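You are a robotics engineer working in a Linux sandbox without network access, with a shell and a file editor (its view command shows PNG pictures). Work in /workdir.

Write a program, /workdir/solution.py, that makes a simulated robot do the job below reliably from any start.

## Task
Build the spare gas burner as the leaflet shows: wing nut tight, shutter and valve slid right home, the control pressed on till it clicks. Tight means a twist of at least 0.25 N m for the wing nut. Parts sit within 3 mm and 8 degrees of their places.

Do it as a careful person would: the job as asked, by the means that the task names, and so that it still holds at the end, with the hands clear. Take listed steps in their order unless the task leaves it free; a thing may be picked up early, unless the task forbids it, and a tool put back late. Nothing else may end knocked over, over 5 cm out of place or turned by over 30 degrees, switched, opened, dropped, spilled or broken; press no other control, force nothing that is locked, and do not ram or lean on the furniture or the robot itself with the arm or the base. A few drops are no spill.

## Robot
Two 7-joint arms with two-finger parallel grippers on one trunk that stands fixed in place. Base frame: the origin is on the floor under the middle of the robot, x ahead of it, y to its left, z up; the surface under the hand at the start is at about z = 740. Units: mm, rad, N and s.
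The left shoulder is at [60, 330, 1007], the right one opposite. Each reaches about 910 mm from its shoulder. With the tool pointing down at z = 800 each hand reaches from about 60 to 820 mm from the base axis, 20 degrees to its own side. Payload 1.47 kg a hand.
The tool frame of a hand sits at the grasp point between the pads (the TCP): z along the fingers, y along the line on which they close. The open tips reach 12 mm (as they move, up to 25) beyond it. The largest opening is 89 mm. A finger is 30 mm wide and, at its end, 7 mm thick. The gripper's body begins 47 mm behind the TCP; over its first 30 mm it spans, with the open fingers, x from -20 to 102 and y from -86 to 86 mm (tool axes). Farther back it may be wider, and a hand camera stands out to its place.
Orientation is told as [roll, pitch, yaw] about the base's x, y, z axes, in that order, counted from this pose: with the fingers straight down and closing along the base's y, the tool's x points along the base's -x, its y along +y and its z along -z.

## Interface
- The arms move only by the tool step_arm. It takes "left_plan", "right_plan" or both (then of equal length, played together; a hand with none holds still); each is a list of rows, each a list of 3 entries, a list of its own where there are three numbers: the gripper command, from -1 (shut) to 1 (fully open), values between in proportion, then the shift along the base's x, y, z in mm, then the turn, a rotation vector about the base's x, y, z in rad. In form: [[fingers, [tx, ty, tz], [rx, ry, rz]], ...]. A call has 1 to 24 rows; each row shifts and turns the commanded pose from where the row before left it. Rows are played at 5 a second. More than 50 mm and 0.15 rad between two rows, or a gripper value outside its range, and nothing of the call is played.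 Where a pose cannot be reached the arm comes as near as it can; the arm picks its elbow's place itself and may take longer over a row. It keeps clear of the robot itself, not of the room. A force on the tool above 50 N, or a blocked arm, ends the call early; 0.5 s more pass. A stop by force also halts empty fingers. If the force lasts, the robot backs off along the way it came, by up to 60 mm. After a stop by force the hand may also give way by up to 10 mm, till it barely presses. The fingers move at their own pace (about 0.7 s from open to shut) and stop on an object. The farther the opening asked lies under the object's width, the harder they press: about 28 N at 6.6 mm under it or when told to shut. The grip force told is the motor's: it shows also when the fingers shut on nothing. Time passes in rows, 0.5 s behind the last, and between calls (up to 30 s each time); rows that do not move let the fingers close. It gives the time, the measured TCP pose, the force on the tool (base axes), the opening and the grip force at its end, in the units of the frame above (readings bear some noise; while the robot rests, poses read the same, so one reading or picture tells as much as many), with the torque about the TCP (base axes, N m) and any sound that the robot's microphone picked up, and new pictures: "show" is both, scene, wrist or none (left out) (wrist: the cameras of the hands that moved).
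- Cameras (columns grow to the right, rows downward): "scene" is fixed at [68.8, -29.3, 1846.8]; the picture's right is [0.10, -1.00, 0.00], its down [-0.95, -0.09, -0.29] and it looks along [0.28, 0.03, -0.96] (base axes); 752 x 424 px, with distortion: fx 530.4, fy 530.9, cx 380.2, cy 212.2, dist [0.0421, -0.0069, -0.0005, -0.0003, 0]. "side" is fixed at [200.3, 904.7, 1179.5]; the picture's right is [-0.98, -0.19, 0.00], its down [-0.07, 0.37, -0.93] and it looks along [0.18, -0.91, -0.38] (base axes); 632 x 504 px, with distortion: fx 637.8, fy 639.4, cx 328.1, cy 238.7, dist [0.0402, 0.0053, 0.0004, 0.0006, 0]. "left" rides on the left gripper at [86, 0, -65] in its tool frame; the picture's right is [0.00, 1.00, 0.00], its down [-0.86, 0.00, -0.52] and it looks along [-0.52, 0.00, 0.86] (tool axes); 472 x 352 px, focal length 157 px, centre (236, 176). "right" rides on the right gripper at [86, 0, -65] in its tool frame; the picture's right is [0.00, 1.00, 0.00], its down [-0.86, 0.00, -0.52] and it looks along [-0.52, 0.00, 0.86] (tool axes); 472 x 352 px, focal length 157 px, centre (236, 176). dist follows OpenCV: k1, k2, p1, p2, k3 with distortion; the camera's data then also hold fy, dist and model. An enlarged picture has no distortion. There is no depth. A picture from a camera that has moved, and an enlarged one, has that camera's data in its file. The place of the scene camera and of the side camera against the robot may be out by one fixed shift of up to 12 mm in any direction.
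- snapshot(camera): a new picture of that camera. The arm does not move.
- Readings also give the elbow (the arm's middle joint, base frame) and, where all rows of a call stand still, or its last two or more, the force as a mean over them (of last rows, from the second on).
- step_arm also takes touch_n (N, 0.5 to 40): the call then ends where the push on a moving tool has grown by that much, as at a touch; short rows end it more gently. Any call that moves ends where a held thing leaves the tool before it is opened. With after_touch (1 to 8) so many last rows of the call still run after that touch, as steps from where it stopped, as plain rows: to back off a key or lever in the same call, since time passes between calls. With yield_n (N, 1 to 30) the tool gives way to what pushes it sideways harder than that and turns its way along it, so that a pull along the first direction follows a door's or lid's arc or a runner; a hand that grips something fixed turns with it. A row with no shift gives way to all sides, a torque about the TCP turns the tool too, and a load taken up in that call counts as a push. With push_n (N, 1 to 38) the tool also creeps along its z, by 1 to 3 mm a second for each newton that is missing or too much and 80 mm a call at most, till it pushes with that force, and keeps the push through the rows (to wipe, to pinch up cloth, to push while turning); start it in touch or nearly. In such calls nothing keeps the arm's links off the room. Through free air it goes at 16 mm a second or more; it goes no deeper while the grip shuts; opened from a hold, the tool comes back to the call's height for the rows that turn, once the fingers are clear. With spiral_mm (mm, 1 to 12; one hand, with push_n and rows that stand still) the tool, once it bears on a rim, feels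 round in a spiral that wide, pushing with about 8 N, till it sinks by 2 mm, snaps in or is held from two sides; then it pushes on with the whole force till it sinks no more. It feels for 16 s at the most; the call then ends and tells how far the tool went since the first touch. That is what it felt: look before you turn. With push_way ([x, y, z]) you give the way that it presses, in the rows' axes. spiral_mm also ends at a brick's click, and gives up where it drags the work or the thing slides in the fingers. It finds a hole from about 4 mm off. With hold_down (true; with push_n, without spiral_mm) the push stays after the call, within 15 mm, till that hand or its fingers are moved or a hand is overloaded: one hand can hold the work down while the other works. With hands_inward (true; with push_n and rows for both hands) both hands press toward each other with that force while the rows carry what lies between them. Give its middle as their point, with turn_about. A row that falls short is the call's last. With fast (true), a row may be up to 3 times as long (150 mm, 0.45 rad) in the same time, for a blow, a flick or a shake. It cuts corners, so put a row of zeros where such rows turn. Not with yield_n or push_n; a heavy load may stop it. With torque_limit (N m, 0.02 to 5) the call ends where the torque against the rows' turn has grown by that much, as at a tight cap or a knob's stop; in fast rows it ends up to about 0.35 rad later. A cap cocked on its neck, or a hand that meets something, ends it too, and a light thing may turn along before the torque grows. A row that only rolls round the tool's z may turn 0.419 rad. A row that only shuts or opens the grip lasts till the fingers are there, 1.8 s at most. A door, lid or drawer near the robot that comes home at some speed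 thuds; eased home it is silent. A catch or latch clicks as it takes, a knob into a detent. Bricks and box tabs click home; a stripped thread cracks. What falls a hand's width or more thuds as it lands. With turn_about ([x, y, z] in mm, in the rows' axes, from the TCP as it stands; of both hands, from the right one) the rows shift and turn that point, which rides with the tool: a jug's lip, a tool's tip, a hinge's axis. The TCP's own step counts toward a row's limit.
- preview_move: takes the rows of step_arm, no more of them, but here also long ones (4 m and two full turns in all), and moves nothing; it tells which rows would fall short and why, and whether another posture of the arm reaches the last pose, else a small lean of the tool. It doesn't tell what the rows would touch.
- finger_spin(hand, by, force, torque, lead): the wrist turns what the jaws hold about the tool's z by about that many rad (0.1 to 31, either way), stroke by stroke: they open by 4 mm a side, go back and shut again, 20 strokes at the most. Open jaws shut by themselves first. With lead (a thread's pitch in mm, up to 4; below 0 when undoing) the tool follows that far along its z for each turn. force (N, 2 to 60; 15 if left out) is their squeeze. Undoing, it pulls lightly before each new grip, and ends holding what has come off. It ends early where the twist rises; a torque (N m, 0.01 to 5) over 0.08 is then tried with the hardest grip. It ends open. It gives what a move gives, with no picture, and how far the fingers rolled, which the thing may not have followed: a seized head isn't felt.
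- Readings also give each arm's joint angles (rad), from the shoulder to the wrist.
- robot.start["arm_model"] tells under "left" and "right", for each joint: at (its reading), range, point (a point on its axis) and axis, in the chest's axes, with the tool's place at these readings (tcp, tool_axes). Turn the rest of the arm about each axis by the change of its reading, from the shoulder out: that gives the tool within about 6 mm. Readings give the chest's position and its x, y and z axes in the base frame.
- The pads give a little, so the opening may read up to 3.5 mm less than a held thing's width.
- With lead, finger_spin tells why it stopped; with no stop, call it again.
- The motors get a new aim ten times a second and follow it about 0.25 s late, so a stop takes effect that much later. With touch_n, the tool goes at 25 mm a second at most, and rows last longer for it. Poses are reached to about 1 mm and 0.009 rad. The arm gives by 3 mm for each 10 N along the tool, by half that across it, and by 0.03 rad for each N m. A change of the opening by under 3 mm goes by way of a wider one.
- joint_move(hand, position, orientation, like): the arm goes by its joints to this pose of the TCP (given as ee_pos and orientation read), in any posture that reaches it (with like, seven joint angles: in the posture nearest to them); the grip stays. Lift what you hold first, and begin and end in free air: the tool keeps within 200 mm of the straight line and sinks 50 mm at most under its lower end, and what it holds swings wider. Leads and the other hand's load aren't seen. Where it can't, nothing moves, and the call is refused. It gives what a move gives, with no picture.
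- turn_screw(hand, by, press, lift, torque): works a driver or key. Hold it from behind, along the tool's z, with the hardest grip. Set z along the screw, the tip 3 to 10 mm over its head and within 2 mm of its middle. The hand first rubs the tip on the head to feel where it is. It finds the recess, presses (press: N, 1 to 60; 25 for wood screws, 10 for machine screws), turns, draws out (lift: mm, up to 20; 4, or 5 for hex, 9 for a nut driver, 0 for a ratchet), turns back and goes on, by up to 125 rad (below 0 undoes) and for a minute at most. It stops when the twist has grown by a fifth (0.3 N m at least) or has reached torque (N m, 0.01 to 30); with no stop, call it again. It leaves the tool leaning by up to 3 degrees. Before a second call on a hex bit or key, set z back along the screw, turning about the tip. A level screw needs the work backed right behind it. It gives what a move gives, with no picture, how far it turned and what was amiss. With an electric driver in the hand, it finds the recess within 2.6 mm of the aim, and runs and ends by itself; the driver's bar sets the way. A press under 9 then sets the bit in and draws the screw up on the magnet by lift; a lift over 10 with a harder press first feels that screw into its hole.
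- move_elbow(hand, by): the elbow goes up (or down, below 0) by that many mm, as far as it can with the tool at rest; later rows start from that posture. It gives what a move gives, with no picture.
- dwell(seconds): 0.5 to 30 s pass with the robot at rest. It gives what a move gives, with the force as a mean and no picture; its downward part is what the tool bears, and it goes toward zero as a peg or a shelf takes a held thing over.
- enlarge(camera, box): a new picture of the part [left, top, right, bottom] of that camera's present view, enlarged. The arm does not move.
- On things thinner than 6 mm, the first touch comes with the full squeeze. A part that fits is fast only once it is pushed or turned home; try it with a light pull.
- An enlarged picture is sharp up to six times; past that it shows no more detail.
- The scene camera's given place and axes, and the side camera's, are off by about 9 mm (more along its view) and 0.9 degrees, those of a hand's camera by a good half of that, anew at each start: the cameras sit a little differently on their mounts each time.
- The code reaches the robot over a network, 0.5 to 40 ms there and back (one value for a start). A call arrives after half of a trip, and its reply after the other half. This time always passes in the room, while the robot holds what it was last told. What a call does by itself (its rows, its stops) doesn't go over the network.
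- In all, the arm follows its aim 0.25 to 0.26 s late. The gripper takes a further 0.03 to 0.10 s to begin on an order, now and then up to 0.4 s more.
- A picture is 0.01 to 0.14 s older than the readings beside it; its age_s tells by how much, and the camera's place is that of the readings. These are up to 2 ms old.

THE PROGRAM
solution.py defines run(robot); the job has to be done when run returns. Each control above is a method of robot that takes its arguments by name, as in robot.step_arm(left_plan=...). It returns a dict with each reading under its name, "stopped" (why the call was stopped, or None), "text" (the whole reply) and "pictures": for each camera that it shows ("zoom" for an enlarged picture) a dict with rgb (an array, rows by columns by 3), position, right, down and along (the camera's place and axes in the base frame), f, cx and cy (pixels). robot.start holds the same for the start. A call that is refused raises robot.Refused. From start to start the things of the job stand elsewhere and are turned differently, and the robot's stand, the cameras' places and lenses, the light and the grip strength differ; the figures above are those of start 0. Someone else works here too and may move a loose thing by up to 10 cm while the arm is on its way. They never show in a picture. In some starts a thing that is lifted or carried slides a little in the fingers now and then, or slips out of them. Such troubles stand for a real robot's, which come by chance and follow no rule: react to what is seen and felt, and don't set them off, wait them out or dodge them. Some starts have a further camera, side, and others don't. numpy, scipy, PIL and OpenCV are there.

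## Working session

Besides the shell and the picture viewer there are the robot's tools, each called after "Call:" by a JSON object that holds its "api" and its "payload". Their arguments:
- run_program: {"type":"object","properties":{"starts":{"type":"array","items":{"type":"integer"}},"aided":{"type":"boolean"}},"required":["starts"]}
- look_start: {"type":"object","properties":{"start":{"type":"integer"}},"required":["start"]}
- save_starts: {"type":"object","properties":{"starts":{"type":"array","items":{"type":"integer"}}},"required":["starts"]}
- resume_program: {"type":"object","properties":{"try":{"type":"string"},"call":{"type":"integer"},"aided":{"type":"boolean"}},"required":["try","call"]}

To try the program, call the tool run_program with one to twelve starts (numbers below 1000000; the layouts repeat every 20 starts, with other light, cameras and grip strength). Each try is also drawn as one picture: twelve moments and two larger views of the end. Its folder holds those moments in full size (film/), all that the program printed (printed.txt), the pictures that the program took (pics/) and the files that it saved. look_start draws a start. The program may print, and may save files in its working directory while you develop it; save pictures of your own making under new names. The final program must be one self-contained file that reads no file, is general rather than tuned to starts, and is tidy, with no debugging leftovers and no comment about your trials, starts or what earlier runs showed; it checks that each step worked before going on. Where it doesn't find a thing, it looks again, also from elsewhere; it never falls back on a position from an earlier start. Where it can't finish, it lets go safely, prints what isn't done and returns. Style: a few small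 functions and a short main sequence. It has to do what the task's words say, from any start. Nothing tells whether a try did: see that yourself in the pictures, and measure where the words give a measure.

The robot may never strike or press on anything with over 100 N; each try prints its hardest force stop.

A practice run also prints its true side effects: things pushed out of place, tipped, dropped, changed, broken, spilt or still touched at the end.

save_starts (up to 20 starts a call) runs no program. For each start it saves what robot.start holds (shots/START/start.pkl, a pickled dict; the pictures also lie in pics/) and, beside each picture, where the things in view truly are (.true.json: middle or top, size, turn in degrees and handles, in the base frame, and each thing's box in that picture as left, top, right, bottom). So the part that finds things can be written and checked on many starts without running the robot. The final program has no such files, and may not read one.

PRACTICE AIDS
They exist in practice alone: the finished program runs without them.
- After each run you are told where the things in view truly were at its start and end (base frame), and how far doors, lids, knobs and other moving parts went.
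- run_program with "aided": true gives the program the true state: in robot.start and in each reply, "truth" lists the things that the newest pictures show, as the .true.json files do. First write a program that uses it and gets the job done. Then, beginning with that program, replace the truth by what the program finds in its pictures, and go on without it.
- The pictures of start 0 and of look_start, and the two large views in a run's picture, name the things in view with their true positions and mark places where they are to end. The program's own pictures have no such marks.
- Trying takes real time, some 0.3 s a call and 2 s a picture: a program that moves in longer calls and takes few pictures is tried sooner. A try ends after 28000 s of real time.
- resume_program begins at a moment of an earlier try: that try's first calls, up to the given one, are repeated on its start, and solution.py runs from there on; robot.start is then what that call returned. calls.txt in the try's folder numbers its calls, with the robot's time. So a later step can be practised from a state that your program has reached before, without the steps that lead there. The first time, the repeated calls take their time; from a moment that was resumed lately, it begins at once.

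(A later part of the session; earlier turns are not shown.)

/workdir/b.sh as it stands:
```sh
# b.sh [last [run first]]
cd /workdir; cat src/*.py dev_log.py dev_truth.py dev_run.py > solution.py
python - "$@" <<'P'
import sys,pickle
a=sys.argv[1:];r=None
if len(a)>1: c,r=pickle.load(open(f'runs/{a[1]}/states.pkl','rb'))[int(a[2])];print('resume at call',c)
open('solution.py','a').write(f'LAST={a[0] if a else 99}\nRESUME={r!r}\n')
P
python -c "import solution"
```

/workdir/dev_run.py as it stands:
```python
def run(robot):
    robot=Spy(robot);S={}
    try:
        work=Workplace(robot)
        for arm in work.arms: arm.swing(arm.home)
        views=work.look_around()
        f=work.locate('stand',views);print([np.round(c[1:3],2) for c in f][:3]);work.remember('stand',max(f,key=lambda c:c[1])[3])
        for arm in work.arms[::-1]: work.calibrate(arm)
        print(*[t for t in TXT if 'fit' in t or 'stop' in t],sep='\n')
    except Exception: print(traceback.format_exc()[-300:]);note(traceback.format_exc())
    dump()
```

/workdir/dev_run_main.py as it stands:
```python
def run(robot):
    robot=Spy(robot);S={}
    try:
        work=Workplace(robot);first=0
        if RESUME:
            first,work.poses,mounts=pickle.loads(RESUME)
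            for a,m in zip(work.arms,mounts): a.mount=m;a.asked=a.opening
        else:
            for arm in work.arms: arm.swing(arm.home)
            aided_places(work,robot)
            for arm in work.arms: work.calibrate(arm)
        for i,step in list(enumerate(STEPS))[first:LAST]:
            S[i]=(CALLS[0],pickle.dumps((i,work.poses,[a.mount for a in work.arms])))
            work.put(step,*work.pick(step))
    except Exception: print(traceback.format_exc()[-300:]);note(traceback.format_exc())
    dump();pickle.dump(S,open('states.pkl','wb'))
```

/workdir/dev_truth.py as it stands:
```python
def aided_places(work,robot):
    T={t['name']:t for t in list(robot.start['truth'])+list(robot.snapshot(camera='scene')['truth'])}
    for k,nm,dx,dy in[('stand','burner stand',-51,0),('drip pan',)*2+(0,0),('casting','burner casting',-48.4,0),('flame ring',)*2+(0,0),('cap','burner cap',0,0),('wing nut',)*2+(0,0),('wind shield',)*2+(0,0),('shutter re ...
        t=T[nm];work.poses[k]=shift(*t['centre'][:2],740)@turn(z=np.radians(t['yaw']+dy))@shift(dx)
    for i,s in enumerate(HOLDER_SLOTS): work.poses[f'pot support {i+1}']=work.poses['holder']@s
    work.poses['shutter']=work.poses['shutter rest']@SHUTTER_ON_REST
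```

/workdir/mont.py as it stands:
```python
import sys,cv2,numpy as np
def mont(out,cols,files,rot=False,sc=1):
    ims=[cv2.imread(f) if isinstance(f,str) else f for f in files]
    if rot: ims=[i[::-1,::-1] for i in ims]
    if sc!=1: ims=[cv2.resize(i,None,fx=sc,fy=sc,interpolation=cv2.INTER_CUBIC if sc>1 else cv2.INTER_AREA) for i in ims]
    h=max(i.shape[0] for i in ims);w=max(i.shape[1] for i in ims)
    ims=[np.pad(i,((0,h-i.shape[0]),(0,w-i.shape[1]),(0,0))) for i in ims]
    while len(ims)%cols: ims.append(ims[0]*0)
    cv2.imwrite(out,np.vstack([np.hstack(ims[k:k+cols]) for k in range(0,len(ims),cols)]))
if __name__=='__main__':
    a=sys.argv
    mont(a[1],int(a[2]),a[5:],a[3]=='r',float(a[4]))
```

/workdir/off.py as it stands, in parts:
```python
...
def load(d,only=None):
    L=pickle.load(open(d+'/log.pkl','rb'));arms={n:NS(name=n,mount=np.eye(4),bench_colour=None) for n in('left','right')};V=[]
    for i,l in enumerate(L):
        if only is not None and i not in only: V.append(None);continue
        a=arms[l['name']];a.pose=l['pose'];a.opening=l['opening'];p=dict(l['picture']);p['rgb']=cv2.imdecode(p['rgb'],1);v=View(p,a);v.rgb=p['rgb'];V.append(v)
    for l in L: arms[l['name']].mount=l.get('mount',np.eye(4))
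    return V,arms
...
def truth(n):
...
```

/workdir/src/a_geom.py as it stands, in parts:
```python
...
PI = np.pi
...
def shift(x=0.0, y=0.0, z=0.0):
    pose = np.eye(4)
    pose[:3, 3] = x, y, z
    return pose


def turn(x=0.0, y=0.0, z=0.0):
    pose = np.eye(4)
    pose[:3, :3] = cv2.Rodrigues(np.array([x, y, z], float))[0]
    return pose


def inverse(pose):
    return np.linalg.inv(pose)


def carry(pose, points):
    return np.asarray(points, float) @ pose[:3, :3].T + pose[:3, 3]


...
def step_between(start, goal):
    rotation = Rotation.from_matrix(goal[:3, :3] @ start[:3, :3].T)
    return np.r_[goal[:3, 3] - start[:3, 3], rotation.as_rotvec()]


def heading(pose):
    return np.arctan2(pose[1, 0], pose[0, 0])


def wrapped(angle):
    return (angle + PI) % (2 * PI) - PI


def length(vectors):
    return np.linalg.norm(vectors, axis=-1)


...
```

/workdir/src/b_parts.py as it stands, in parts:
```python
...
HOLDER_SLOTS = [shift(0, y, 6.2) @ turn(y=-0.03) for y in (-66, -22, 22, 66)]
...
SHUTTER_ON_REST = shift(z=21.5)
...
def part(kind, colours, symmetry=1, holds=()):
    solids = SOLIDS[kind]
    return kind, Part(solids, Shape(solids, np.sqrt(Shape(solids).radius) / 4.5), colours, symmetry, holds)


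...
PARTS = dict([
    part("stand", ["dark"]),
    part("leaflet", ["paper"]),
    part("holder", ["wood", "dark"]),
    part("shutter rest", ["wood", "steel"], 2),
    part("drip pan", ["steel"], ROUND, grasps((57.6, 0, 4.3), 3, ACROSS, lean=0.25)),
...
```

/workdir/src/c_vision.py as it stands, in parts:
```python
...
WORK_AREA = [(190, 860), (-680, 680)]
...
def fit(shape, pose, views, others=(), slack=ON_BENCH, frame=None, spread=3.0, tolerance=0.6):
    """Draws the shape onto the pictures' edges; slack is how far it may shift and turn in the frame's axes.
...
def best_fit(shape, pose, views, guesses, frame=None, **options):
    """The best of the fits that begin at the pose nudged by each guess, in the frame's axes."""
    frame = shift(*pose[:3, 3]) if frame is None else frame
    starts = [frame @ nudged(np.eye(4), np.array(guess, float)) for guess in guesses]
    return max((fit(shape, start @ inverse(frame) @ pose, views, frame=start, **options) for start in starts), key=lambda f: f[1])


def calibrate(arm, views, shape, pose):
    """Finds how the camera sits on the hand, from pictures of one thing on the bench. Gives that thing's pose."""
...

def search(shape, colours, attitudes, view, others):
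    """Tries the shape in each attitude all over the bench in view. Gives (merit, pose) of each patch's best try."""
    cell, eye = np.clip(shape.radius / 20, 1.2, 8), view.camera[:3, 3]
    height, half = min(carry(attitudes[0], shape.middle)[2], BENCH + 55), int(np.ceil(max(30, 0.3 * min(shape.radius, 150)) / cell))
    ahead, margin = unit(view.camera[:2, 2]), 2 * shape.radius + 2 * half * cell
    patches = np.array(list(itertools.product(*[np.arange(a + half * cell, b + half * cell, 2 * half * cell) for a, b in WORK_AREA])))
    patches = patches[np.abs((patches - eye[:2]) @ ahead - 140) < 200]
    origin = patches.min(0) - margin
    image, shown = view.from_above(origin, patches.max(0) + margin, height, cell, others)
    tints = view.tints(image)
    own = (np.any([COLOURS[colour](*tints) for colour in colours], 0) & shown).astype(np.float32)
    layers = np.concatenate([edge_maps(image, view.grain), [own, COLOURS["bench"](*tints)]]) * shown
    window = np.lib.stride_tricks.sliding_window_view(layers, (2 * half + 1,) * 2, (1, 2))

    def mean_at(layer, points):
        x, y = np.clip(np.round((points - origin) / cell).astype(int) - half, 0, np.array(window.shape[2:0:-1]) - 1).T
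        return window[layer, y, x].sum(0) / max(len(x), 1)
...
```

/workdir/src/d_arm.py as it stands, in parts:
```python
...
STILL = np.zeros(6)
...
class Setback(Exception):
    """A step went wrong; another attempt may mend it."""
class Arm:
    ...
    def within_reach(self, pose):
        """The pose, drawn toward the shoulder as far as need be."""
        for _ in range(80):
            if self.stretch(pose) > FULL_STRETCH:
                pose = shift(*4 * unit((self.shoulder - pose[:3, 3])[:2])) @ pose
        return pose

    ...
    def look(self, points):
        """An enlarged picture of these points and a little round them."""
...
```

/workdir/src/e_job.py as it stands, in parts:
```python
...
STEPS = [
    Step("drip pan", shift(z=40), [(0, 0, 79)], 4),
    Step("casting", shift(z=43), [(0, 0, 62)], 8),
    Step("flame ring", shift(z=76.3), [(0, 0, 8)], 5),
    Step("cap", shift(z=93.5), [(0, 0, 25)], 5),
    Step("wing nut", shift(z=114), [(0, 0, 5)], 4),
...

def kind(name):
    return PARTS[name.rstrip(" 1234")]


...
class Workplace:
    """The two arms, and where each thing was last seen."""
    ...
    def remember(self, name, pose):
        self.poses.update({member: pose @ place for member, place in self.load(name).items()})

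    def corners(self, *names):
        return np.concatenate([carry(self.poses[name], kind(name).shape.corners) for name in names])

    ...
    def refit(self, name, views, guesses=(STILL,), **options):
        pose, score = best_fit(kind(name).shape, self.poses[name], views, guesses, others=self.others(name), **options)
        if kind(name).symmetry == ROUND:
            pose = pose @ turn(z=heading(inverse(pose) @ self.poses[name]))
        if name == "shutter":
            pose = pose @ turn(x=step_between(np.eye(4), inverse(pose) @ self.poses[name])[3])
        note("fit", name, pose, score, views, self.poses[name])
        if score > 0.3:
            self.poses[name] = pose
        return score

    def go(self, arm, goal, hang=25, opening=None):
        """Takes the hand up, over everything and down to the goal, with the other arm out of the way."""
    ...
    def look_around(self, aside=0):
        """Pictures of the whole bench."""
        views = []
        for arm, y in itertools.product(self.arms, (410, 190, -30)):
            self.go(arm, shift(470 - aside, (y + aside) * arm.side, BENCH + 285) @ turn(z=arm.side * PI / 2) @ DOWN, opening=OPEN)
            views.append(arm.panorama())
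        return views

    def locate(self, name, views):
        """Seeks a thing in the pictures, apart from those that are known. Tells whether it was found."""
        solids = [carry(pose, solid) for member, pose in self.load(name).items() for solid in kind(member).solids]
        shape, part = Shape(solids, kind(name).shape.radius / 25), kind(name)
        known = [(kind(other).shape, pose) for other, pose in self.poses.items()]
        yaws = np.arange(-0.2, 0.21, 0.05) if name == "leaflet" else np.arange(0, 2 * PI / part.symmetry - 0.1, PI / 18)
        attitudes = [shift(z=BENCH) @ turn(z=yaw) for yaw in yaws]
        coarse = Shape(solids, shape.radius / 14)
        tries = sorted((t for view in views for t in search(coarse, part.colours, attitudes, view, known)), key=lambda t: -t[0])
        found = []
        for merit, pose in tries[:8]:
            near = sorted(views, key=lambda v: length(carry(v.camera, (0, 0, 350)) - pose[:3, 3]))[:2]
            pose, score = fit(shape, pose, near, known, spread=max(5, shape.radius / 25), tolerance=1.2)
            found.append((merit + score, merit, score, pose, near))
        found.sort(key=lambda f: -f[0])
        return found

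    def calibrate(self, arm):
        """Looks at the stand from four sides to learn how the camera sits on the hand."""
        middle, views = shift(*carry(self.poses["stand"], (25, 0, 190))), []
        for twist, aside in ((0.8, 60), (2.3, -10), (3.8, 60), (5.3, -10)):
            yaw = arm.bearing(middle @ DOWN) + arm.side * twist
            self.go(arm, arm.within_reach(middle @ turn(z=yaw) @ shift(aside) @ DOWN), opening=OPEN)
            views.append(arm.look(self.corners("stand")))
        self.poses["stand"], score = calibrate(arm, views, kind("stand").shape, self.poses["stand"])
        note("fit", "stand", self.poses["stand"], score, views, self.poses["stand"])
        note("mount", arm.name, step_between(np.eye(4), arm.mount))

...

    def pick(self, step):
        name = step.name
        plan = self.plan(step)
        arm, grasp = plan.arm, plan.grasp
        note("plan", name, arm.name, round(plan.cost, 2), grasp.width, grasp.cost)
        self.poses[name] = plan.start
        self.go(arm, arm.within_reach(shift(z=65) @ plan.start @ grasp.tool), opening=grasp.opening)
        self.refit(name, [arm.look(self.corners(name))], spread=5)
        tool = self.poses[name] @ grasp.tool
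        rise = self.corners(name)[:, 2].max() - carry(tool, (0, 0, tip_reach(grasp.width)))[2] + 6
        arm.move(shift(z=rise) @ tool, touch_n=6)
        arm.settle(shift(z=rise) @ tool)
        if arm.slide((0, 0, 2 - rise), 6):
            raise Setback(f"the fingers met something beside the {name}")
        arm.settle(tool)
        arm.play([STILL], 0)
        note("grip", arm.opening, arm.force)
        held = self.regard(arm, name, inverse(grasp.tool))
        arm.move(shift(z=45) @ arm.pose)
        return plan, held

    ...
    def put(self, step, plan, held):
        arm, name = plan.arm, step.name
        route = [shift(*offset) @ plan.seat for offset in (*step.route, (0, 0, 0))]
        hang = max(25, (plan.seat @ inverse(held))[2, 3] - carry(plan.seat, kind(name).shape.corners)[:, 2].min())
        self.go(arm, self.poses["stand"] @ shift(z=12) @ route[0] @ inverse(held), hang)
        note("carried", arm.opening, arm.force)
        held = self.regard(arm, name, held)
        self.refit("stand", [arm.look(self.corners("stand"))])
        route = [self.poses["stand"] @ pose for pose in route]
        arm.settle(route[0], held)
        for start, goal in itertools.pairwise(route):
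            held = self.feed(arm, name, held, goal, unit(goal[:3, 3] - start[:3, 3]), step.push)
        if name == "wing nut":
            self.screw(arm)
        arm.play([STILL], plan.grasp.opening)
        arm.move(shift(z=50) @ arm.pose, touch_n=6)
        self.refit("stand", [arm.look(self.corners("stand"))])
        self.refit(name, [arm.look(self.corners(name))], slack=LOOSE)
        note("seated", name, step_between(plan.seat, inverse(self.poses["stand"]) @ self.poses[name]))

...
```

Call:
{"api": "run_program", "payload": {"starts": [22,26,28,32,39], "aided": true}}

```text
start 22: the program ran to its end; ended at 94 s after 90 calls; force stops 0; side effects: none; picture: runs/014_start22/film.png
truly, at the start (base frame, mm): burner stand middle [489.0, -51.0, 798.0], turned 88.0 degrees; drip pan middle [401.0, -393.0, 747.0], turned 123.0 degrees; burner casting middle [276.0, 68.0, 760.0], turned -63.0 degrees; flame ring middle [658.0, -265.0, 749.0], turned 100.0 degrees; burner cap middle [545.0, -347.0, 747.0], turned -178.0 degrees; wind shield middle [506.0, 390.0, 770.0], turned -143.0 degrees; gas valve middle [334.0, -216.0, 769.0], turned 64.0 degrees; air shutter middle [272.0, -80.0, 761.0], turned 23.0 degrees; pot support middle [325.0, 411.0, 793.0], turned -173.0 degrees; pot support middle [330.0, 367.0, 793.0], turned -173.0 degrees; pot support middle [336.0, 323.0, 793.0], turned -173.0 degrees; pot support middle [341.0, 280.0, 793.0], turned -173.0 degrees; wing nut middle [389.0, -241.0, 749.0], turned -74.0 degrees; gas control middle [274.0, -184.0, 749.0], turned 69.0 degrees; leaflet middle [731.0, 74.0, 873.0], turned -91.0 degrees; shutter rest middle [272.0, -80.0, 745.0], turned -67.0 degrees
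truly, at the end (base frame, mm): burner stand middle [489.0, -51.0, 798.0], turned 88.0 degrees; drip pan middle [401.0, -393.0, 747.0], turned 123.0 degrees; burner casting middle [276.0, 68.0, 760.0], turned -63.0 degrees; flame ring middle [658.0, -265.0, 749.0], turned 100.0 degrees; burner cap middle [545.0, -347.0, 747.0], turned -178.0 degrees; wind shield middle [506.0, 390.0, 770.0], turned -143.0 degrees; gas valve middle [334.0, -216.0, 769.0], turned 64.0 degrees; air shutter middle [272.0, -80.0, 761.0], turned 23.0 degrees; pot support middle [325.0, 411.0, 793.0], turned -173.0 degrees; pot support middle [330.0, 367.0, 793.0], turned -173.0 degrees; pot support middle [336.0, 323.0, 793.0], turned -173.0 degrees; pot support middle [341.0, 280.0, 793.0], turned -173.0 degrees; wing nut middle [389.0, -241.0, 749.0], turned -74.0 degrees; gas control middle [274.0, -184.0, 749.0], turned 69.0 degrees; shutter rest middle [272.0, -80.0, 745.0], turned -67.0 degrees; leaflet middle [731.0, 74.0, 873.0], turned -91.0 degrees
[array([0.83, 0.55]), array([0.73, 0.62]), array([0.83, 0.42])]
71   fit stand [6, 7, 8, 9] 0.66 [487.1 -101.8 740.0] moved [0.0 0.0 0.0 | 0.0 0.0 0.0]
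90   fit stand [10, 11, 12, 13] 0.63 [487.6 -101.9 740.0] moved [0.0 0.0 0.0 | 0.0 0.0 0.0]
calls 90 real 73 cpu 13

start 26: the program ran to its end; ended at 95 s after 90 calls; force stops 0; side effects: none; picture: runs/014_start26/film.png
truly, at the start (base frame, mm): burner stand middle [584.0, -54.0, 798.0], turned -88.0 degrees; drip pan middle [498.0, -359.0, 747.0], turned -97.0 degrees; burner casting middle [415.0, 8.0, 760.0], turned -88.0 degrees; flame ring middle [686.0, -270.0, 749.0], turned 94.0 degrees; burner cap middle [719.0, -468.0, 747.0], turned 8.0 degrees; wind shield middle [660.0, 276.0, 770.0], turned -17.0 degrees; gas valve middle [426.0, -193.0, 769.0], turned -55.0 degrees; air shutter middle [450.0, -120.0, 761.0], turned 0.0 degrees; pot support middle [438.0, 292.0, 793.0], turned -175.0 degrees; pot support middle [442.0, 248.0, 793.0], turned -175.0 degrees; pot support middle [445.0, 204.0, 793.0], turned -175.0 degrees; pot support middle [449.0, 161.0, 793.0], turned -175.0 degrees; wing nut middle [730.0, -173.0, 749.0], turned 63.0 degrees; gas control middle [388.0, -270.0, 749.0], turned 92.0 degrees; support holder middle [435.0, 226.0, 760.0], turned -85.0 degrees; shutter rest middle [450.0, -120.0, 745.0], turned -90.0 degrees
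truly, at the end (base frame, mm): burner stand middle [584.0, -54.0, 798.0], turned -88.0 degrees; drip pan middle [498.0, -359.0, 747.0], turned -97.0 degrees; burner casting middle [415.0, 8.0, 760.0], turned -88.0 degrees; flame ring middle [686.0, -270.0, 749.0], turned 94.0 degrees; burner cap middle [719.0, -468.0, 747.0], turned 8.0 degrees; wind shield middle [660.0, 276.0, 770.0], turned -17.0 degrees; gas valve middle [426.0, -193.0, 769.0], turned -55.0 degrees; air shutter middle [450.0, -120.0, 761.0], turned 0.0 degrees; pot support middle [438.0, 292.0, 793.0], turned -175.0 degrees; pot support middle [442.0, 248.0, 793.0], turned -175.0 degrees; pot support middle [445.0, 204.0, 793.0], turned -175.0 degrees; pot support middle [449.0, 161.0, 793.0], turned -175.0 degrees; wing nut middle [730.0, -173.0, 749.0], turned 63.0 degrees; gas control middle [388.0, -270.0, 749.0], turned 92.0 degrees; shutter rest middle [450.0, -120.0, 745.0], turned -90.0 degrees; leaflet middle [905.0, -31.0, 873.0], turned -95.0 degrees
[array([0.8 , 0.41]), array([0.8 , 0.41]), array([0.78, 0.41])]
71   fit stand [6, 7, 8, 9] 0.61 [581.8 -3.8 740.0] moved [0.0 0.0 0.0 | 0.0 0.0 0.0]
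90   fit stand [10, 11, 12, 13] 0.58 [582.2 -3.9 740.0] moved [0.0 0.0 0.0 | 0.0 0.0 0.0]
calls 90 real 80 cpu 14

start 28: the program ran to its end; ended at 95 s after 90 calls; force stops 0; side effects: none; picture: runs/014_start28/film.png
truly, at the start (base frame, mm): burner stand middle [537.0, 40.0, 798.0], turned -90.0 degrees; drip pan middle [389.0, -273.0, 747.0], turned -92.0 degrees; burner casting middle [361.0, 116.0, 760.0], turned 74.0 degrees; flame ring middle [646.0, -278.0, 749.0], turned 177.0 degrees; burner cap middle [525.0, -293.0, 747.0], turned 114.0 degrees; wind shield middle [574.0, 311.0, 770.0], turned -116.0 degrees; gas valve middle [370.0, -155.0, 769.0], turned 33.0 degrees; air shutter middle [388.0, -25.0, 761.0], turned -17.0 degrees; pot support middle [417.0, 471.0, 793.0], turned 153.0 degrees; pot support middle [398.0, 432.0, 793.0], turned 153.0 degrees; pot support middle [378.0, 392.0, 793.0], turned 153.0 degrees; pot support middle [358.0, 353.0, 793.0], turned 153.0 degrees; wing nut middle [510.0, -149.0, 749.0], turned -56.0 degrees; gas control middle [290.0, -255.0, 749.0], turned -16.0 degrees; support holder middle [380.0, 416.0, 760.0], turned -117.0 degrees; shutter rest middle [388.0, -25.0, 745.0], turned -107.0 degrees
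truly, at the end (base frame, mm): burner stand middle [537.0, 40.0, 798.0], turned -90.0 degrees; drip pan middle [389.0, -273.0, 747.0], turned -92.0 degrees; burner casting middle [361.0, 116.0, 760.0], turned 74.0 degrees; flame ring middle [646.0, -278.0, 749.0], turned 177.0 degrees; burner cap middle [525.0, -293.0, 747.0], turned 114.0 degrees; wind shield middle [574.0, 311.0, 770.0], turned -116.0 degrees; gas valve middle [370.0, -155.0, 769.0], turned 33.0 degrees; air shutter middle [388.0, -25.0, 761.0], turned -17.0 degrees; pot support middle [417.0, 471.0, 793.0], turned 153.0 degrees; pot support middle [398.0, 432.0, 793.0], turned 153.0 degrees; pot support middle [378.0, 392.0, 793.0], turned 153.0 degrees; pot support middle [358.0, 353.0, 793.0], turned 153.0 degrees; wing nut middle [510.0, -149.0, 749.0], turned -56.0 degrees; gas control middle [290.0, -255.0, 749.0], turned -16.0 degrees; shutter rest middle [388.0, -25.0, 745.0], turned -107.0 degrees; leaflet middle [799.0, 15.0, 873.0], turned -88.0 degrees
[array([0.84, 0.43]), array([0.81, 0.41]), array([0.76, 0.37])]
71   fit stand [6, 7, 8, 9] 0.64 [536.6 89.9 740.0] moved [0.0 0.0 0.0 | 0.0 0.0 0.0]
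90   fit stand [10, 11, 12, 13] 0.63 [537.1 90.1 740.0] moved [0.0 0.0 0.0 | 0.0 0.0 0.0]
calls 90 real 82 cpu 15

start 32: the program ran to its end; ended at 97 s after 90 calls; force stops 0; side effects: none; picture: runs/014_start32/film.png
truly, at the start (base frame, mm): burner stand middle [508.0, -53.0, 798.0], turned -85.0 degrees; drip pan middle [336.0, -483.0, 747.0], turned -94.0 degrees; burner casting middle [317.0, -26.0, 760.0], turned -84.0 degrees; flame ring middle [476.0, -308.0, 749.0], turned -124.0 degrees; burner cap middle [550.0, -529.0, 747.0], turned -147.0 degrees; wind shield middle [490.0, 280.0, 770.0], turned 69.0 degrees; gas valve middle [333.0, -282.0, 769.0], turned -86.0 degrees; air shutter middle [325.0, -163.0, 761.0], turned -12.0 degrees; pot support middle [332.0, 246.0, 793.0], turned 171.0 degrees; pot support middle [325.0, 202.0, 793.0], turned 171.0 degrees; pot support middle [318.0, 159.0, 793.0], turned 171.0 degrees; pot support middle [311.0, 115.0, 793.0], turned 171.0 degrees; wing nut middle [394.0, -329.0, 749.0], turned 85.0 degrees; gas control middle [289.0, -361.0, 749.0], turned -63.0 degrees; leaflet middle [757.0, -2.0, 873.0], turned -93.0 degrees; shutter rest middle [325.0, -163.0, 745.0], turned -102.0 degrees
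truly, at the end (base frame, mm): burner stand middle [508.0, -53.0, 798.0], turned -85.0 degrees; drip pan middle [336.0, -483.0, 747.0], turned -94.0 degrees; burner casting middle [317.0, -26.0, 760.0], turned -84.0 degrees; flame ring middle [476.0, -308.0, 749.0], turned -124.0 degrees; burner cap middle [550.0, -529.0, 747.0], turned -147.0 degrees; wind shield middle [490.0, 280.0, 770.0], turned 69.0 degrees; gas valve middle [333.0, -282.0, 769.0], turned -86.0 degrees; air shutter middle [325.0, -163.0, 761.0], turned -12.0 degrees; pot support middle [332.0, 246.0, 793.0], turned 171.0 degrees; pot support middle [325.0, 202.0, 793.0], turned 171.0 degrees; pot support middle [318.0, 159.0, 793.0], turned 171.0 degrees; pot support middle [311.0, 115.0, 793.0], turned 171.0 degrees; wing nut middle [394.0, -329.0, 749.0], turned 85.0 degrees; gas control middle [289.0, -361.0, 749.0], turned -63.0 degrees; leaflet middle [757.0, -2.0, 873.0], turned -93.0 degrees; shutter rest middle [325.0, -163.0, 745.0], turned -102.0 degrees
[array([0.79, 0.52]), array([0.77, 0.4 ]), array([0.71, 0.4 ])]
71   fit stand [6, 7, 8, 9] 0.64 [503.5 -0.8 740.0] moved [0.0 0.0 0.0 | 0.0 0.0 0.0]
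90   fit stand [10, 11, 12, 13] 0.64 [503.1 -1.3 740.0] moved [0.0 0.0 0.0 | 0.0 0.0 0.0]
calls 90 real 82 cpu 14

start 39: the program ran to its end; ended at 95 s after 90 calls; force stops 0; side effects: none; picture: runs/014_start39/film.png
truly, at the start (base frame, mm): burner stand middle [627.0, 31.0, 798.0], turned -86.0 degrees; drip pan middle [435.0, -357.0, 747.0], turned 180.0 degrees; burner casting middle [438.0, 128.0, 760.0], turned -85.0 degrees; flame ring middle [721.0, -207.0, 749.0], turned 88.0 degrees; burner cap middle [515.0, -205.0, 747.0], turned -13.0 degrees; wind shield middle [732.0, 363.0, 770.0], turned -7.0 degrees; gas valve middle [455.0, -82.0, 769.0], turned 14.0 degrees; air shutter middle [464.0, -2.0, 761.0], turned -6.0 degrees; pot support middle [451.0, 453.0, 793.0], turned -155.0 degrees; pot support middle [469.0, 413.0, 793.0], turned -155.0 degrees; pot support middle [488.0, 373.0, 793.0], turned -155.0 degrees; pot support middle [507.0, 334.0, 793.0], turned -155.0 degrees; wing nut middle [584.0, -334.0, 749.0], turned -70.0 degrees; gas control middle [425.0, -168.0, 749.0], turned -10.0 degrees; shutter rest middle [464.0, -2.0, 745.0], turned -96.0 degrees; support holder middle [471.0, 390.0, 760.0], turned -65.0 degrees
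truly, at the end (base frame, mm): burner stand middle [627.0, 31.0, 798.0], turned -86.0 degrees; drip pan middle [435.0, -357.0, 747.0], turned 180.0 degrees; burner casting middle [438.0, 128.0, 760.0], turned -85.0 degrees; flame ring middle [721.0, -207.0, 749.0], turned 88.0 degrees; burner cap middle [515.0, -205.0, 747.0], turned -13.0 degrees; wind shield middle [732.0, 363.0, 770.0], turned -7.0 degrees; gas valve middle [455.0, -82.0, 769.0], turned 14.0 degrees; air shutter middle [464.0, -2.0, 761.0], turned -6.0 degrees; pot support middle [451.0, 453.0, 793.0], turned -155.0 degrees; pot support middle [469.0, 413.0, 793.0], turned -155.0 degrees; pot support middle [488.0, 373.0, 793.0], turned -155.0 degrees; pot support middle [507.0, 334.0, 793.0], turned -155.0 degrees; wing nut middle [584.0, -334.0, 749.0], turned -70.0 degrees; gas control middle [425.0, -168.0, 749.0], turned -10.0 degrees; shutter rest middle [464.0, -2.0, 745.0], turned -96.0 degrees; leaflet middle [891.0, 31.0, 873.0], turned -93.0 degrees
[array([0.77, 0.27]), array([0.76, 0.28]), array([0.69, 0.25])]
71   fit stand [6, 7, 8, 9] 0.59 [624.2 82.3 740.0] moved [0.0 0.0 0.0 | 0.0 0.0 0.0]
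90   fit stand [10, 11, 12, 13] 0.63 [623.9 82.3 740.0] moved [0.0 0.0 0.0 | 0.0 0.0 0.0]
calls 90 real 82 cpu 15
```

```bash
cd /workdir && cat >> off.py <<'E'
def note(*a): pass
def offline_work():
    w=Workplace.__new__(Workplace);w.poses={}
    w.riders={"shutter": ("shutter rest", SHUTTER_ON_REST),**{f"pot support {k + 1}": ("holder", slot) for k, slot in enumerate(HOLDER_SLOTS)}}
    return w
E
cat > t_search.py <<'E'
from off import *
LF={22:(731,74,-91),26:(905,-31,-95),28:(799,15,-88),32:(757,-2,-93),39:(891,31,-93)}
for d in sys.argv[1:]:
    n=int(d.split('start')[1]);V,_=load(d,range(6));V=V[:6];tr=truth(n);print(d);w=offline_work()
    tr['holder']=tr.get('full holder');tr['shutter rest']=tr.get('shutter on rest')
    if n in LF: x,y,a=LF[n];tr['leaflet']=shift(x,y,740)@turn(z=np.radians(a+90))@shift(-96.5)
    for k in ['stand','leaflet','wind shield','holder','casting','drip pan','flame ring','cap','shutter rest','valve','control','wing nut']:
        t=time.time();F=w.locate(k,V)
        if not F: print(k,'none');continue
        p=F[0][3];w.remember(k,p);sym=kind(k).symmetry
        G=[f for f in F if length(f[3][:3,3]-p[:3,3])>15]
        e=(length(p[:3,3]-tr[k][:3,3]),np.degrees(wrapped((heading(p)-heading(tr[k]))*sym))/sym*(sym<9)) if tr.get(k) is not None else (-1,0)
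        print(f'  {k:13} {F[0][1]:.2f} {F[0][2]:.2f} err {e[0]:.0f} {e[1]:.0f} | next',*[f'{g[1]:.2f} {g[2]:.2f}' for g in G[:1]],f'{time.time()-t:.0f}s')
E
python t_search.py runs/014_start22 runs/014_start26 > o1.txt & python t_search.py runs/014_start28 runs/014_start32 runs/014_start39 > o2.txt; wait; cat o1.txt o2.txt
```

```text
runs/014_start22
  stand         0.83 0.55 err 4 0 | next 7s
  leaflet       0.50 0.57 err 6 0 | next 0.47 0.49 1s
  wind shield   0.94 0.54 err 4 126 | next 0.63 0.20 3s
  holder        0.82 0.41 err -1 0 | next 0.65 0.33 5s
  casting       0.82 0.45 err 9 0 | next 0.70 0.19 6s
  drip pan      0.97 0.82 err 5 0 | next 0.43 0.11 1s
  flame ring    0.96 0.75 err 5 0 | next 0.60 0.24 1s
  cap           0.90 0.90 err 5 -0 | next 0.46 0.22 1s
  shutter rest  0.78 0.39 err 9 -1 | next 0.58 0.39 3s
  valve         0.87 0.59 err 4 -0 | next 0.53 0.16 2s
  control       0.95 0.65 err 4 -0 | next 0.54 0.23 1s
  wing nut      0.76 0.53 err 5 1 | next 0.61 0.26 3s
runs/014_start26
  stand         0.80 0.41 err 3 -0 | next 8s
  leaflet       0.35 0.38 err 452 5 | next 0.36 0.36 1s
  wind shield   0.94 0.66 err 6 -44 | next 0.63 0.18 3s
  holder        0.76 0.52 err 4 -1 | next 0.71 0.40 5s
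  casting       0.59 0.19 err 584 40 | next 0.55 0.11 7s
  drip pan      0.67 0.16 err 430 0 | next 0.65 0.16 1s
  flame ring    0.53 0.16 err 463 -0 | next 0.47 0.13 1s
  cap           0.52 0.17 err 671 -0 | next 0.52 0.17 1s
  shutter rest  0.72 0.26 err 382 1 | next 0.70 0.24 3s
  valve         0.54 0.24 err 510 51 | next 0.56 0.17 2s
  control       0.60 0.23 err 576 0 | next 0.56 0.20 1s
  wing nut      0.76 0.17 err 295 -43 | next 0.65 0.26 3s
runs/014_start28
  stand         0.84 0.43 err 9 -0 | next 8s
  leaflet       0.51 0.44 err 20 -0 | next 0.44 0.46 1s
  wind shield   0.89 0.65 err 3 -0 | next 0.50 0.11 3s
  holder        0.79 0.47 err 2 1 | next 0.64 0.34 5s
  casting       0.82 0.51 err 3 0 | next 6s
  drip pan      0.97 0.72 err 10 -0 | next 0.49 0.21 1s
  flame ring    0.97 0.65 err 9 0 | next 0.44 0.20 1s
  cap           0.84 0.84 err 9 0 | next 0.46 0.08 1s
  shutter rest  0.75 0.33 err 9 0 | next 0.63 0.19 3s
  valve         0.84 0.66 err 9 -1 | next 0.56 0.22 2s
  control       0.93 0.59 err 12 0 | next 0.61 0.17 1s
  wing nut      0.82 0.49 err 9 -2 | next 0.76 0.39 3s
runs/014_start32
  stand         0.79 0.52 err 6 -0 | next 9s
  leaflet       0.51 0.77 err 2 0 | next 0.51 0.61 1s
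  wind shield   0.93 0.45 err 5 1 | next 0.60 0.16 3s
  holder        0.81 0.39 err 3 -1 | next 0.65 0.26 5s
  casting       0.85 0.46 err 6 -0 | next 0.66 0.15 7s
  drip pan      0.97 0.72 err 6 0 | next 0.55 0.15 1s
  flame ring    0.90 0.94 err 6 0 | next 0.46 0.18 1s
  cap           0.92 0.86 err 5 -0 | next 0.53 0.21 1s
  shutter rest  0.76 0.52 err -1 0 | next 0.59 0.23 3s
  valve         0.86 0.53 err 5 1 | next 0.48 0.23 2s
  control       0.95 0.63 err 7 -0 | next 0.60 0.25 1s
  wing nut      0.79 0.50 err 7 0 | next 0.52 0.27 3s
runs/014_start39
  stand         0.77 0.27 err 4 -2 | next 7s
  leaflet       0.44 0.49 err 7 -1 | next 0.45 0.19 1s
  wind shield   0.94 0.54 err 1 -92 | next 0.63 0.14 3s
  holder        0.79 0.47 err 3 0 | next 0.59 0.28 5s
  casting       0.82 0.61 err 3 -0 | next 6s
  drip pan      0.91 0.47 err 4 -0 | next 1s
  flame ring    0.91 0.38 err 13 -0 | next 0.48 0.16 1s
  cap           0.79 0.32 err 8 0 | next 0.53 0.19 1s
  shutter rest  0.73 0.32 err 2 -0 | next 0.62 0.24 3s
  valve         0.82 0.56 err 3 0 | next 0.49 0.22 2s
  control       0.86 0.39 err 7 0 | next 0.56 0.16 1s
  wing nut      0.67 0.23 err 6 -0 | next 0.56 0.19 3s
```

```bash
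cd /workdir && python - <<'E'
p='/workdir/src/c_vision.py';s=open(p).read()
s=s.replace("def search(shape, colours, attitudes, view, others):","def search(shape, colours, attitudes, area, view, others):").replace("for a, b in WORK_AREA])))","for a, b in area])))").replace("all over the bench in view","all over the area")
s=s.replace("    origin = patches.min(0) - margin\n","    if not len(patches):\n        return []\n    origin = patches.min(0) - margin\n")
open(p,'w').write(s)
p='/workdir/src/e_job.py';s=open(p).read()
s=s.replace('''        yaws = np.arange(-0.2, 0.21, 0.05) if name == "leaflet" else np.arange(0, 2 * PI / part.symmetry - 0.1, PI / 18)
''','''        yaws, area = np.arange(0, 2 * PI / part.symmetry - 0.1, PI / 18), WORK_AREA
        if name == "leaflet":
            yaws, area = np.arange(-0.2, 0.21, 0.04), self.poses["stand"][:2, 3:] + [(180, 440), (-350, 350)]
''').replace("attitudes, view, known))","attitudes, area, view, known))")
s=s.replace('''        found.sort(key=lambda f: -f[0])
''','''        found.sort(key=lambda f: -f[0])
        if found and name in LOOK_ALIKE:
            _, merit, _, pose, near = found[0]
            pose, score = best_fit(shape, pose, near, turns(LOOK_ALIKE[name]), others=known, spread=4, tolerance=1.2)
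            found[0] = (_, merit, score, pose, near)
''')
s=s.replace('''def kind(name):''','''LOOK_ALIKE = {"wind shield": 36, "valve": 2}


def turns(count):
    return [(0, 0, 0, 0, 0, 2 * PI * k / count) for k in range(count)]


def kind(name):''')
open(p,'w').write(s)
p='/workdir/t_search.py';s=open(p).read()
s=s.replace("V,_=load(d,range(6));V=V[:6];tr=truth(n);","V,_=load(d,range(14));tr=truth(n);[print(calibrate(V[i].arm,V[i:i+4],PARTS['stand'].shape,tr['stand'])[1].round(2),step_between(np.eye(4),V[i].arm.mount)) for i in(6,10)];V=V[:6];")
open(p,'w').write(s)
E
python t_search.py runs/014_start22 runs/014_start26 > o1.txt & python t_search.py runs/014_start28 runs/014_start32 runs/014_start39 > o2.txt; wait; cat o1.txt o2.txt
```

```text
0.66 [-1.968 -4.471 -2.264 -0.002  0.003 -0.001]
0.63 [-2.555 -2.627  4.767 -0.009 -0.006  0.001]
runs/014_start22
  stand         0.83 0.79 err 0 0 | next 8s
  leaflet       0.53 0.58 err 118 -0 | next 0.57 0.44 1s
  wind shield   0.94 0.67 err 1 0 | next 0.63 0.20 5s
  holder        0.82 0.58 err -1 0 | next 0.67 0.45 5s
  casting       0.82 0.79 err 1 0 | next 0.69 0.20 6s
  drip pan      0.97 0.82 err 2 0 | next 0.59 0.19 1s
  flame ring    0.97 0.71 err 1 0 | next 0.48 0.17 1s
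  cap           0.89 0.91 err 1 -0 | next 0.65 0.22 1s
  shutter rest  0.78 0.63 err 1 -0 | next 0.75 0.34 3s
  valve         0.88 0.60 err 1 0 | next 0.54 0.19 2s
  control       0.95 0.68 err 2 -0 | next 0.73 0.23 1s
  wing nut      0.76 0.52 err 1 1 | next 0.75 0.20 3s
0.61 [ 1.821 -0.025  0.63   0.004 -0.002 -0.   ]
0.58 [ 3.44  -4.094 -0.205 -0.006 -0.001  0.007]
runs/014_start26
  stand         0.80 0.68 err 1 -0 | next 9s
  leaflet       0.44 0.80 err 4 -0 | next 0.39 0.61 1s
  wind shield   0.94 0.70 err 2 -1 | next 0.56 0.18 5s
  holder        0.75 0.56 err 1 -1 | next 0.73 0.36 6s
  casting       0.83 0.79 err 1 -0 | next 7s
  drip pan      0.97 0.82 err 1 -0 | next 1s
  flame ring    0.96 0.73 err 2 -0 | next 0.46 0.16 1s
  cap           0.90 0.76 err 2 -0 | next 0.53 0.17 1s
  shutter rest  0.79 0.60 err 1 0 | next 0.63 0.25 3s
  valve         0.75 0.60 err 3 0 | next 0.52 0.13 3s
  control       0.94 0.56 err 3 -0 | next 0.46 0.20 1s
  wing nut      0.69 0.49 err 2 1 | next 0.57 0.19 3s
0.64 [ 4.884 -5.214 -0.677 -0.007  0.008  0.001]
0.63 [ 0.364 -2.329  0.176  0.     0.003 -0.001]
runs/014_start28
  stand         0.85 0.69 err 1 0 | next 8s
  leaflet       0.51 0.72 err 3 0 | next 0.52 0.60 1s
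  wind shield   0.93 0.77 err 1 0 | next 0.45 0.18 4s
  holder        0.79 0.54 err 1 1 | next 0.65 0.41 5s
  casting       0.83 0.80 err 1 0 | next 6s
  drip pan      0.97 0.71 err 2 -0 | next 0.53 0.23 1s
  flame ring    0.97 0.76 err 1 0 | next 0.45 0.15 1s
  cap           0.85 0.88 err 2 0 | next 0.48 0.19 1s
  shutter rest  0.74 0.57 err 1 -1 | next 0.63 0.18 3s
  valve         0.83 0.66 err 1 0 | next 0.52 0.17 2s
  control       0.91 0.56 err 2 0 | next 0.60 0.19 1s
  wing nut      0.79 0.53 err 2 -1 | next 0.56 0.17 3s
0.65 [ 2.521  2.299  2.721 -0.001  0.001  0.006]
0.64 [-1.837  1.111 -5.37  -0.009  0.005  0.001]
runs/014_start32
  stand         0.79 0.77 err 1 -0 | next 9s
  leaflet       0.41 0.64 err 45 -0 | next 0.41 0.64 1s
  wind shield   0.94 0.72 err 3 -0 | next 0.56 0.17 4s
  holder        0.82 0.50 err 1 -0 | next 0.64 0.39 6s
  casting       0.84 0.77 err 2 -0 | next 7s
  drip pan      0.97 0.69 err 2 -0 | next 0.54 0.13 1s
  flame ring    0.91 0.93 err 1 0 | next 0.48 0.13 1s
  cap           0.88 0.78 err 1 -0 | next 0.54 0.18 1s
  shutter rest  0.80 0.56 err -1 0 | next 0.73 0.14 3s
  valve         0.86 0.56 err 1 -0 | next 0.57 0.18 2s
  control       0.93 0.70 err 2 0 | next 0.59 0.28 1s
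  wing nut      0.78 0.50 err 2 -0 | next 0.79 0.37 3s
0.59 [  3.457  -1.869 -20.801  -0.009  -0.006   0.008]
0.64 [ 2.053  1.548 -4.974 -0.002  0.    -0.004]
runs/014_start39
  stand         0.80 0.72 err 1 -0 | next 8s
  leaflet       0.46 0.76 err 5 0 | next 1s
  wind shield   0.95 0.75 err 3 -1 | next 0.63 0.21 4s
  holder        0.82 0.57 err 2 1 | next 0.59 0.29 5s
  casting       0.83 0.84 err 1 -0 | next 6s
  drip pan      0.94 0.80 err 1 0 | next 1s
  flame ring    0.96 0.67 err 2 0 | next 0.54 0.26 1s
  cap           0.84 0.81 err 2 -0 | next 0.52 0.18 1s
  shutter rest  0.75 0.55 err 1 -1 | next 0.58 0.22 3s
  valve         0.81 0.66 err 2 -0 | next 0.48 0.16 2s
  control       0.93 0.67 err 2 0 | next 0.56 0.21 1s
  wing nut      0.75 0.48 err 1 1 | next 0.56 0.20 3s
```

```bash
cd /workdir && python - <<'E'
p='/workdir/src/e_job.py';s=open(p).read()
a=s.index("LOOK_ALIKE = ");b=s.index("def kind(")
s=s[:a].rstrip()+'''
LOOK_ALIKES = {
    "wind shield": [(0, 0, 0, 0, 0, k * PI / 18) for k in range(36)],
    "valve": [STILL, (0, 0, 0, 0, 0, PI)],
    "holder": [(0, y, 0, 0, 0, 0) for y in (0, -44, 44)],
    "leaflet": [(0, y, 0, 0, 0, 0) for y in range(-150, 151, 15)],
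}
SEARCH_ORDER = ["stand", "leaflet", "wind shield", "holder", "casting", "drip pan", "flame ring", "cap", "shutter rest",
                "valve", "control", "wing nut", "shutter", *[step.name for step in STEPS[-4:]]]
SEEN = 0.4


def best_views(views, shape, pose):
    """The two pictures that show the place best, or more of them for a large thing."""
    middle = carry(pose, shape.middle)
    return sorted(views, key=lambda view: length(carry(view.camera, (0, 0, 350)) - middle))[:2 + int(shape.radius / 80)]


'''+s[b:]
a=s.index("        found = []\n");b=s.index("    def calibrate(")
s=s[:a]+'''        options = dict(others=known, spread=max(5, shape.radius / 25), tolerance=1.2)
        fits = [(merit, *fit(shape, pose, best_views(views, shape, pose), **options)) for merit, pose in tries[:8]]
        if not fits:
            return False
        merit, pose, score = max(fits, key=lambda f: f[0] + f[2])
        pose, score = best_fit(shape, pose, best_views(views, shape, pose), LOOK_ALIKES.get(name, [STILL]), pose, **options)
        note("locate", name, float(merit), float(score), pose[:3, 3], round(np.degrees(heading(pose))))
        if score > least:
            self.remember(name, pose)
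        return score > least

    def take_stock(self, views):
        """Checks that each loose thing is where it was last seen, and seeks those that are not."""
        for name in [name for name in self.poses if name not in self.riders]:
            if self.refit(name, best_views(views, kind(name).shape, self.poses[name]), tolerance=1.2) < SEEN:
                self.forget(name)
        for name in SEARCH_ORDER:
            if name not in self.poses and name not in self.riders:
                self.locate(name, views)

    def forget(self, name):
        for member in self.load(name):
            self.poses.pop(member, None)

    def find(self, name):
        """Looks all over the bench, from other places each time, till the thing and the stand are known."""
        for aside in (0, 60, -60):
            if name not in self.poses or "stand" not in self.poses:
                self.take_stock(self.look_around(aside))
        if name not in self.poses or "stand" not in self.poses:
            raise Setback(f"the {name} is not to be seen")

'''+s[b:]
s=s.replace("def locate(self, name, views):","def locate(self, name, views, least=SEEN):")
s=s.replace('''        if score > 0.3:
            self.poses[name] = pose''','''        if score > SEEN:
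            self.remember(name, pose)''')
a=s.index("    def pick(");b=s.index("        tool = self.poses[name] @ grasp.tool")
s=s[:a]+'''    def approach(self, step):
        """Brings a hand over the part and sees from there that it lies as thought. Gives the plan for it."""
        name = step.name
        for _ in range(5):
            self.find(name)
            plan = self.plan(step)
            note("plan", name, plan.arm.name, round(plan.cost, 2), plan.grasp.width, plan.grasp.cost)
            self.poses[name] = plan.start
            self.go(plan.arm, plan.arm.within_reach(shift(z=65) @ plan.start @ plan.grasp.tool), opening=plan.grasp.opening)
            view = plan.arm.look(self.corners(name))
            if self.refit(name, [view], LOOK_ALIKES.get(name, [STILL])[:2], spread=4) < SEEN:
                self.forget(self.riders.get(name, [name])[0])
            elif length(step_between(plan.start, self.poses[name]) * (1, 1, 1, 50, 50, 50)) < 6:
                return plan
        raise Setback(f"the {name} could not be made out")

    def pick(self, step):
        name, plan = step.name, self.approach(step)
        arm, grasp = plan.arm, plan.grasp
'''+s[b:]
s=s.replace('''        note("grip", arm.opening, arm.force)
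''','''        note("grip", arm.opening, arm.force)
        self.riders.pop(name, None)
''')
s=s.replace('''        note("seated",''','''        self.riders[name] = "stand", inverse(self.poses["stand"]) @ self.poses[name]
        note("seated",''')
open(p,'w').write(s)
s=open('/workdir/dev_run_main.py').read()
s=s.replace('''            aided_places(work,robot)
            for arm in work.arms: work.calibrate(arm)
''','''            views=work.look_around();work.locate('stand',views,0.15)
            for arm in work.arms[::-1]: work.calibrate(arm)
            work.take_stock(views)
''').replace("first,work.poses,mounts","first,work.poses,work.riders,mounts").replace("(i,work.poses,","(i,work.poses,work.riders,")
open('/workdir/dev_run.py','w').write(s)
E
sed -i 's/ dev_truth.py//' b.sh; sh b.sh; cat > n.sh <<'E'
# n.sh run frompattern : notes from a pattern on
grep -v "stop: stopped in row.*as much as was asked\|fit stand\|      err " runs/$1/notes.txt | awk "/$2/{f=1} f||/after|seated|unsett|stop:|SOUND/" | cut -c1-190 | head -${3:-100}
E
```

```text
(no output)
```

Call:
{"api": "run_program", "payload": {"starts": [0]}}

```text
start 0: the program ran to its end; ended at 195 s after 135 calls; force stops 0; side effects: none; picture: runs/015_start0/film.png
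truly, at the start (base frame, mm): burner stand middle [488.0, 68.0, 798.0], turned -97.0 degrees; drip pan middle [333.0, -416.0, 747.0], turned 153.0 degrees; burner casting middle [298.0, 102.0, 760.0], turned -90.0 degrees; flame ring middle [521.0, -183.0, 749.0], turned 145.0 degrees; burner cap middle [516.0, -307.0, 747.0], turned -3.0 degrees; wind shield middle [462.0, 398.0, 770.0], turned 168.0 degrees; gas valve middle [311.0, -124.0, 769.0], turned -59.0 degrees; air shutter middle [307.0, -47.0, 761.0], turned -16.0 degrees; pot support middle [312.0, 394.0, 793.0], turned 174.0 degrees; pot support middle [307.0, 350.0, 793.0], turned 174.0 degrees; pot support middle [302.0, 306.0, 793.0], turned 174.0 degrees; pot support middle [297.0, 262.0, 793.0], turned 174.0 degrees; wing nut middle [375.0, -119.0, 749.0], turned -12.0 degrees; gas control middle [265.0, -294.0, 749.0], turned 161.0 degrees; shutter rest middle [307.0, -47.0, 745.0], turned -106.0 degrees; support holder middle [296.0, 329.0, 760.0], turned -96.0 degrees
truly, at the end (base frame, mm): burner stand middle [488.0, 68.0, 798.0], turned -97.0 degrees; drip pan middle [495.0, 118.0, 787.0], turned -102.0 degrees; burner casting middle [300.0, 102.0, 760.0], turned -87.0 degrees; flame ring middle [521.0, -183.0, 749.0], turned 145.0 degrees; burner cap middle [516.0, -307.0, 747.0], turned -3.0 degrees; wind shield middle [462.0, 398.0, 770.0], turned 168.0 degrees; gas valve middle [311.0, -124.0, 769.0], turned -59.0 degrees; air shutter middle [307.0, -47.0, 761.0], turned -16.0 degrees; pot support middle [312.0, 394.0, 793.0], turned 174.0 degrees; pot support middle [307.0, 350.0, 793.0], turned 174.0 degrees; pot support middle [302.0, 306.0, 793.0], turned 174.0 degrees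; pot support middle [297.0, 262.0, 793.0], turned 174.0 degrees; wing nut middle [375.0, -119.0, 749.0], turned -12.0 degrees; gas control middle [265.0, -294.0, 749.0], turned 161.0 degrees; shutter rest middle [307.0, -47.0, 745.0], turned -106.0 degrees; support holder middle [296.0, 329.0, 760.0], turned -96.0 degrees
stand"] @ shift(z=12) @ route[0] @ inverse(held), hang)
    ~~~~~~~^^^^^^^^^^^^^^^^^^^^^^^^^^^^^^^^^^^^^^^^^^^^^^^^^^^^^^^^^^^^^^^^^^^^^^^^^
  File "solution.py", line 723, in go
    raise Setback(f"the {arm.name} arm was stopped on its way")
<run_path>.Setback: the right arm was stopped on its way

calls 135 real 160 cpu 56
```

```bash
cd /workdir && sh n.sh 015_start0 "plan wing" 90
```

```text
116 after [-1.4 0.3 -0.9 | 0.0 0.4 0.2] [0.0 0.6 0.0] True
121 seated drip pan [0.3 1.2 0.5 | -0.1 -0.0 -0.2]
135    stop: stopped in row 5 (right hand): the held thing left the tool; the commanded pose is now the measured one
```

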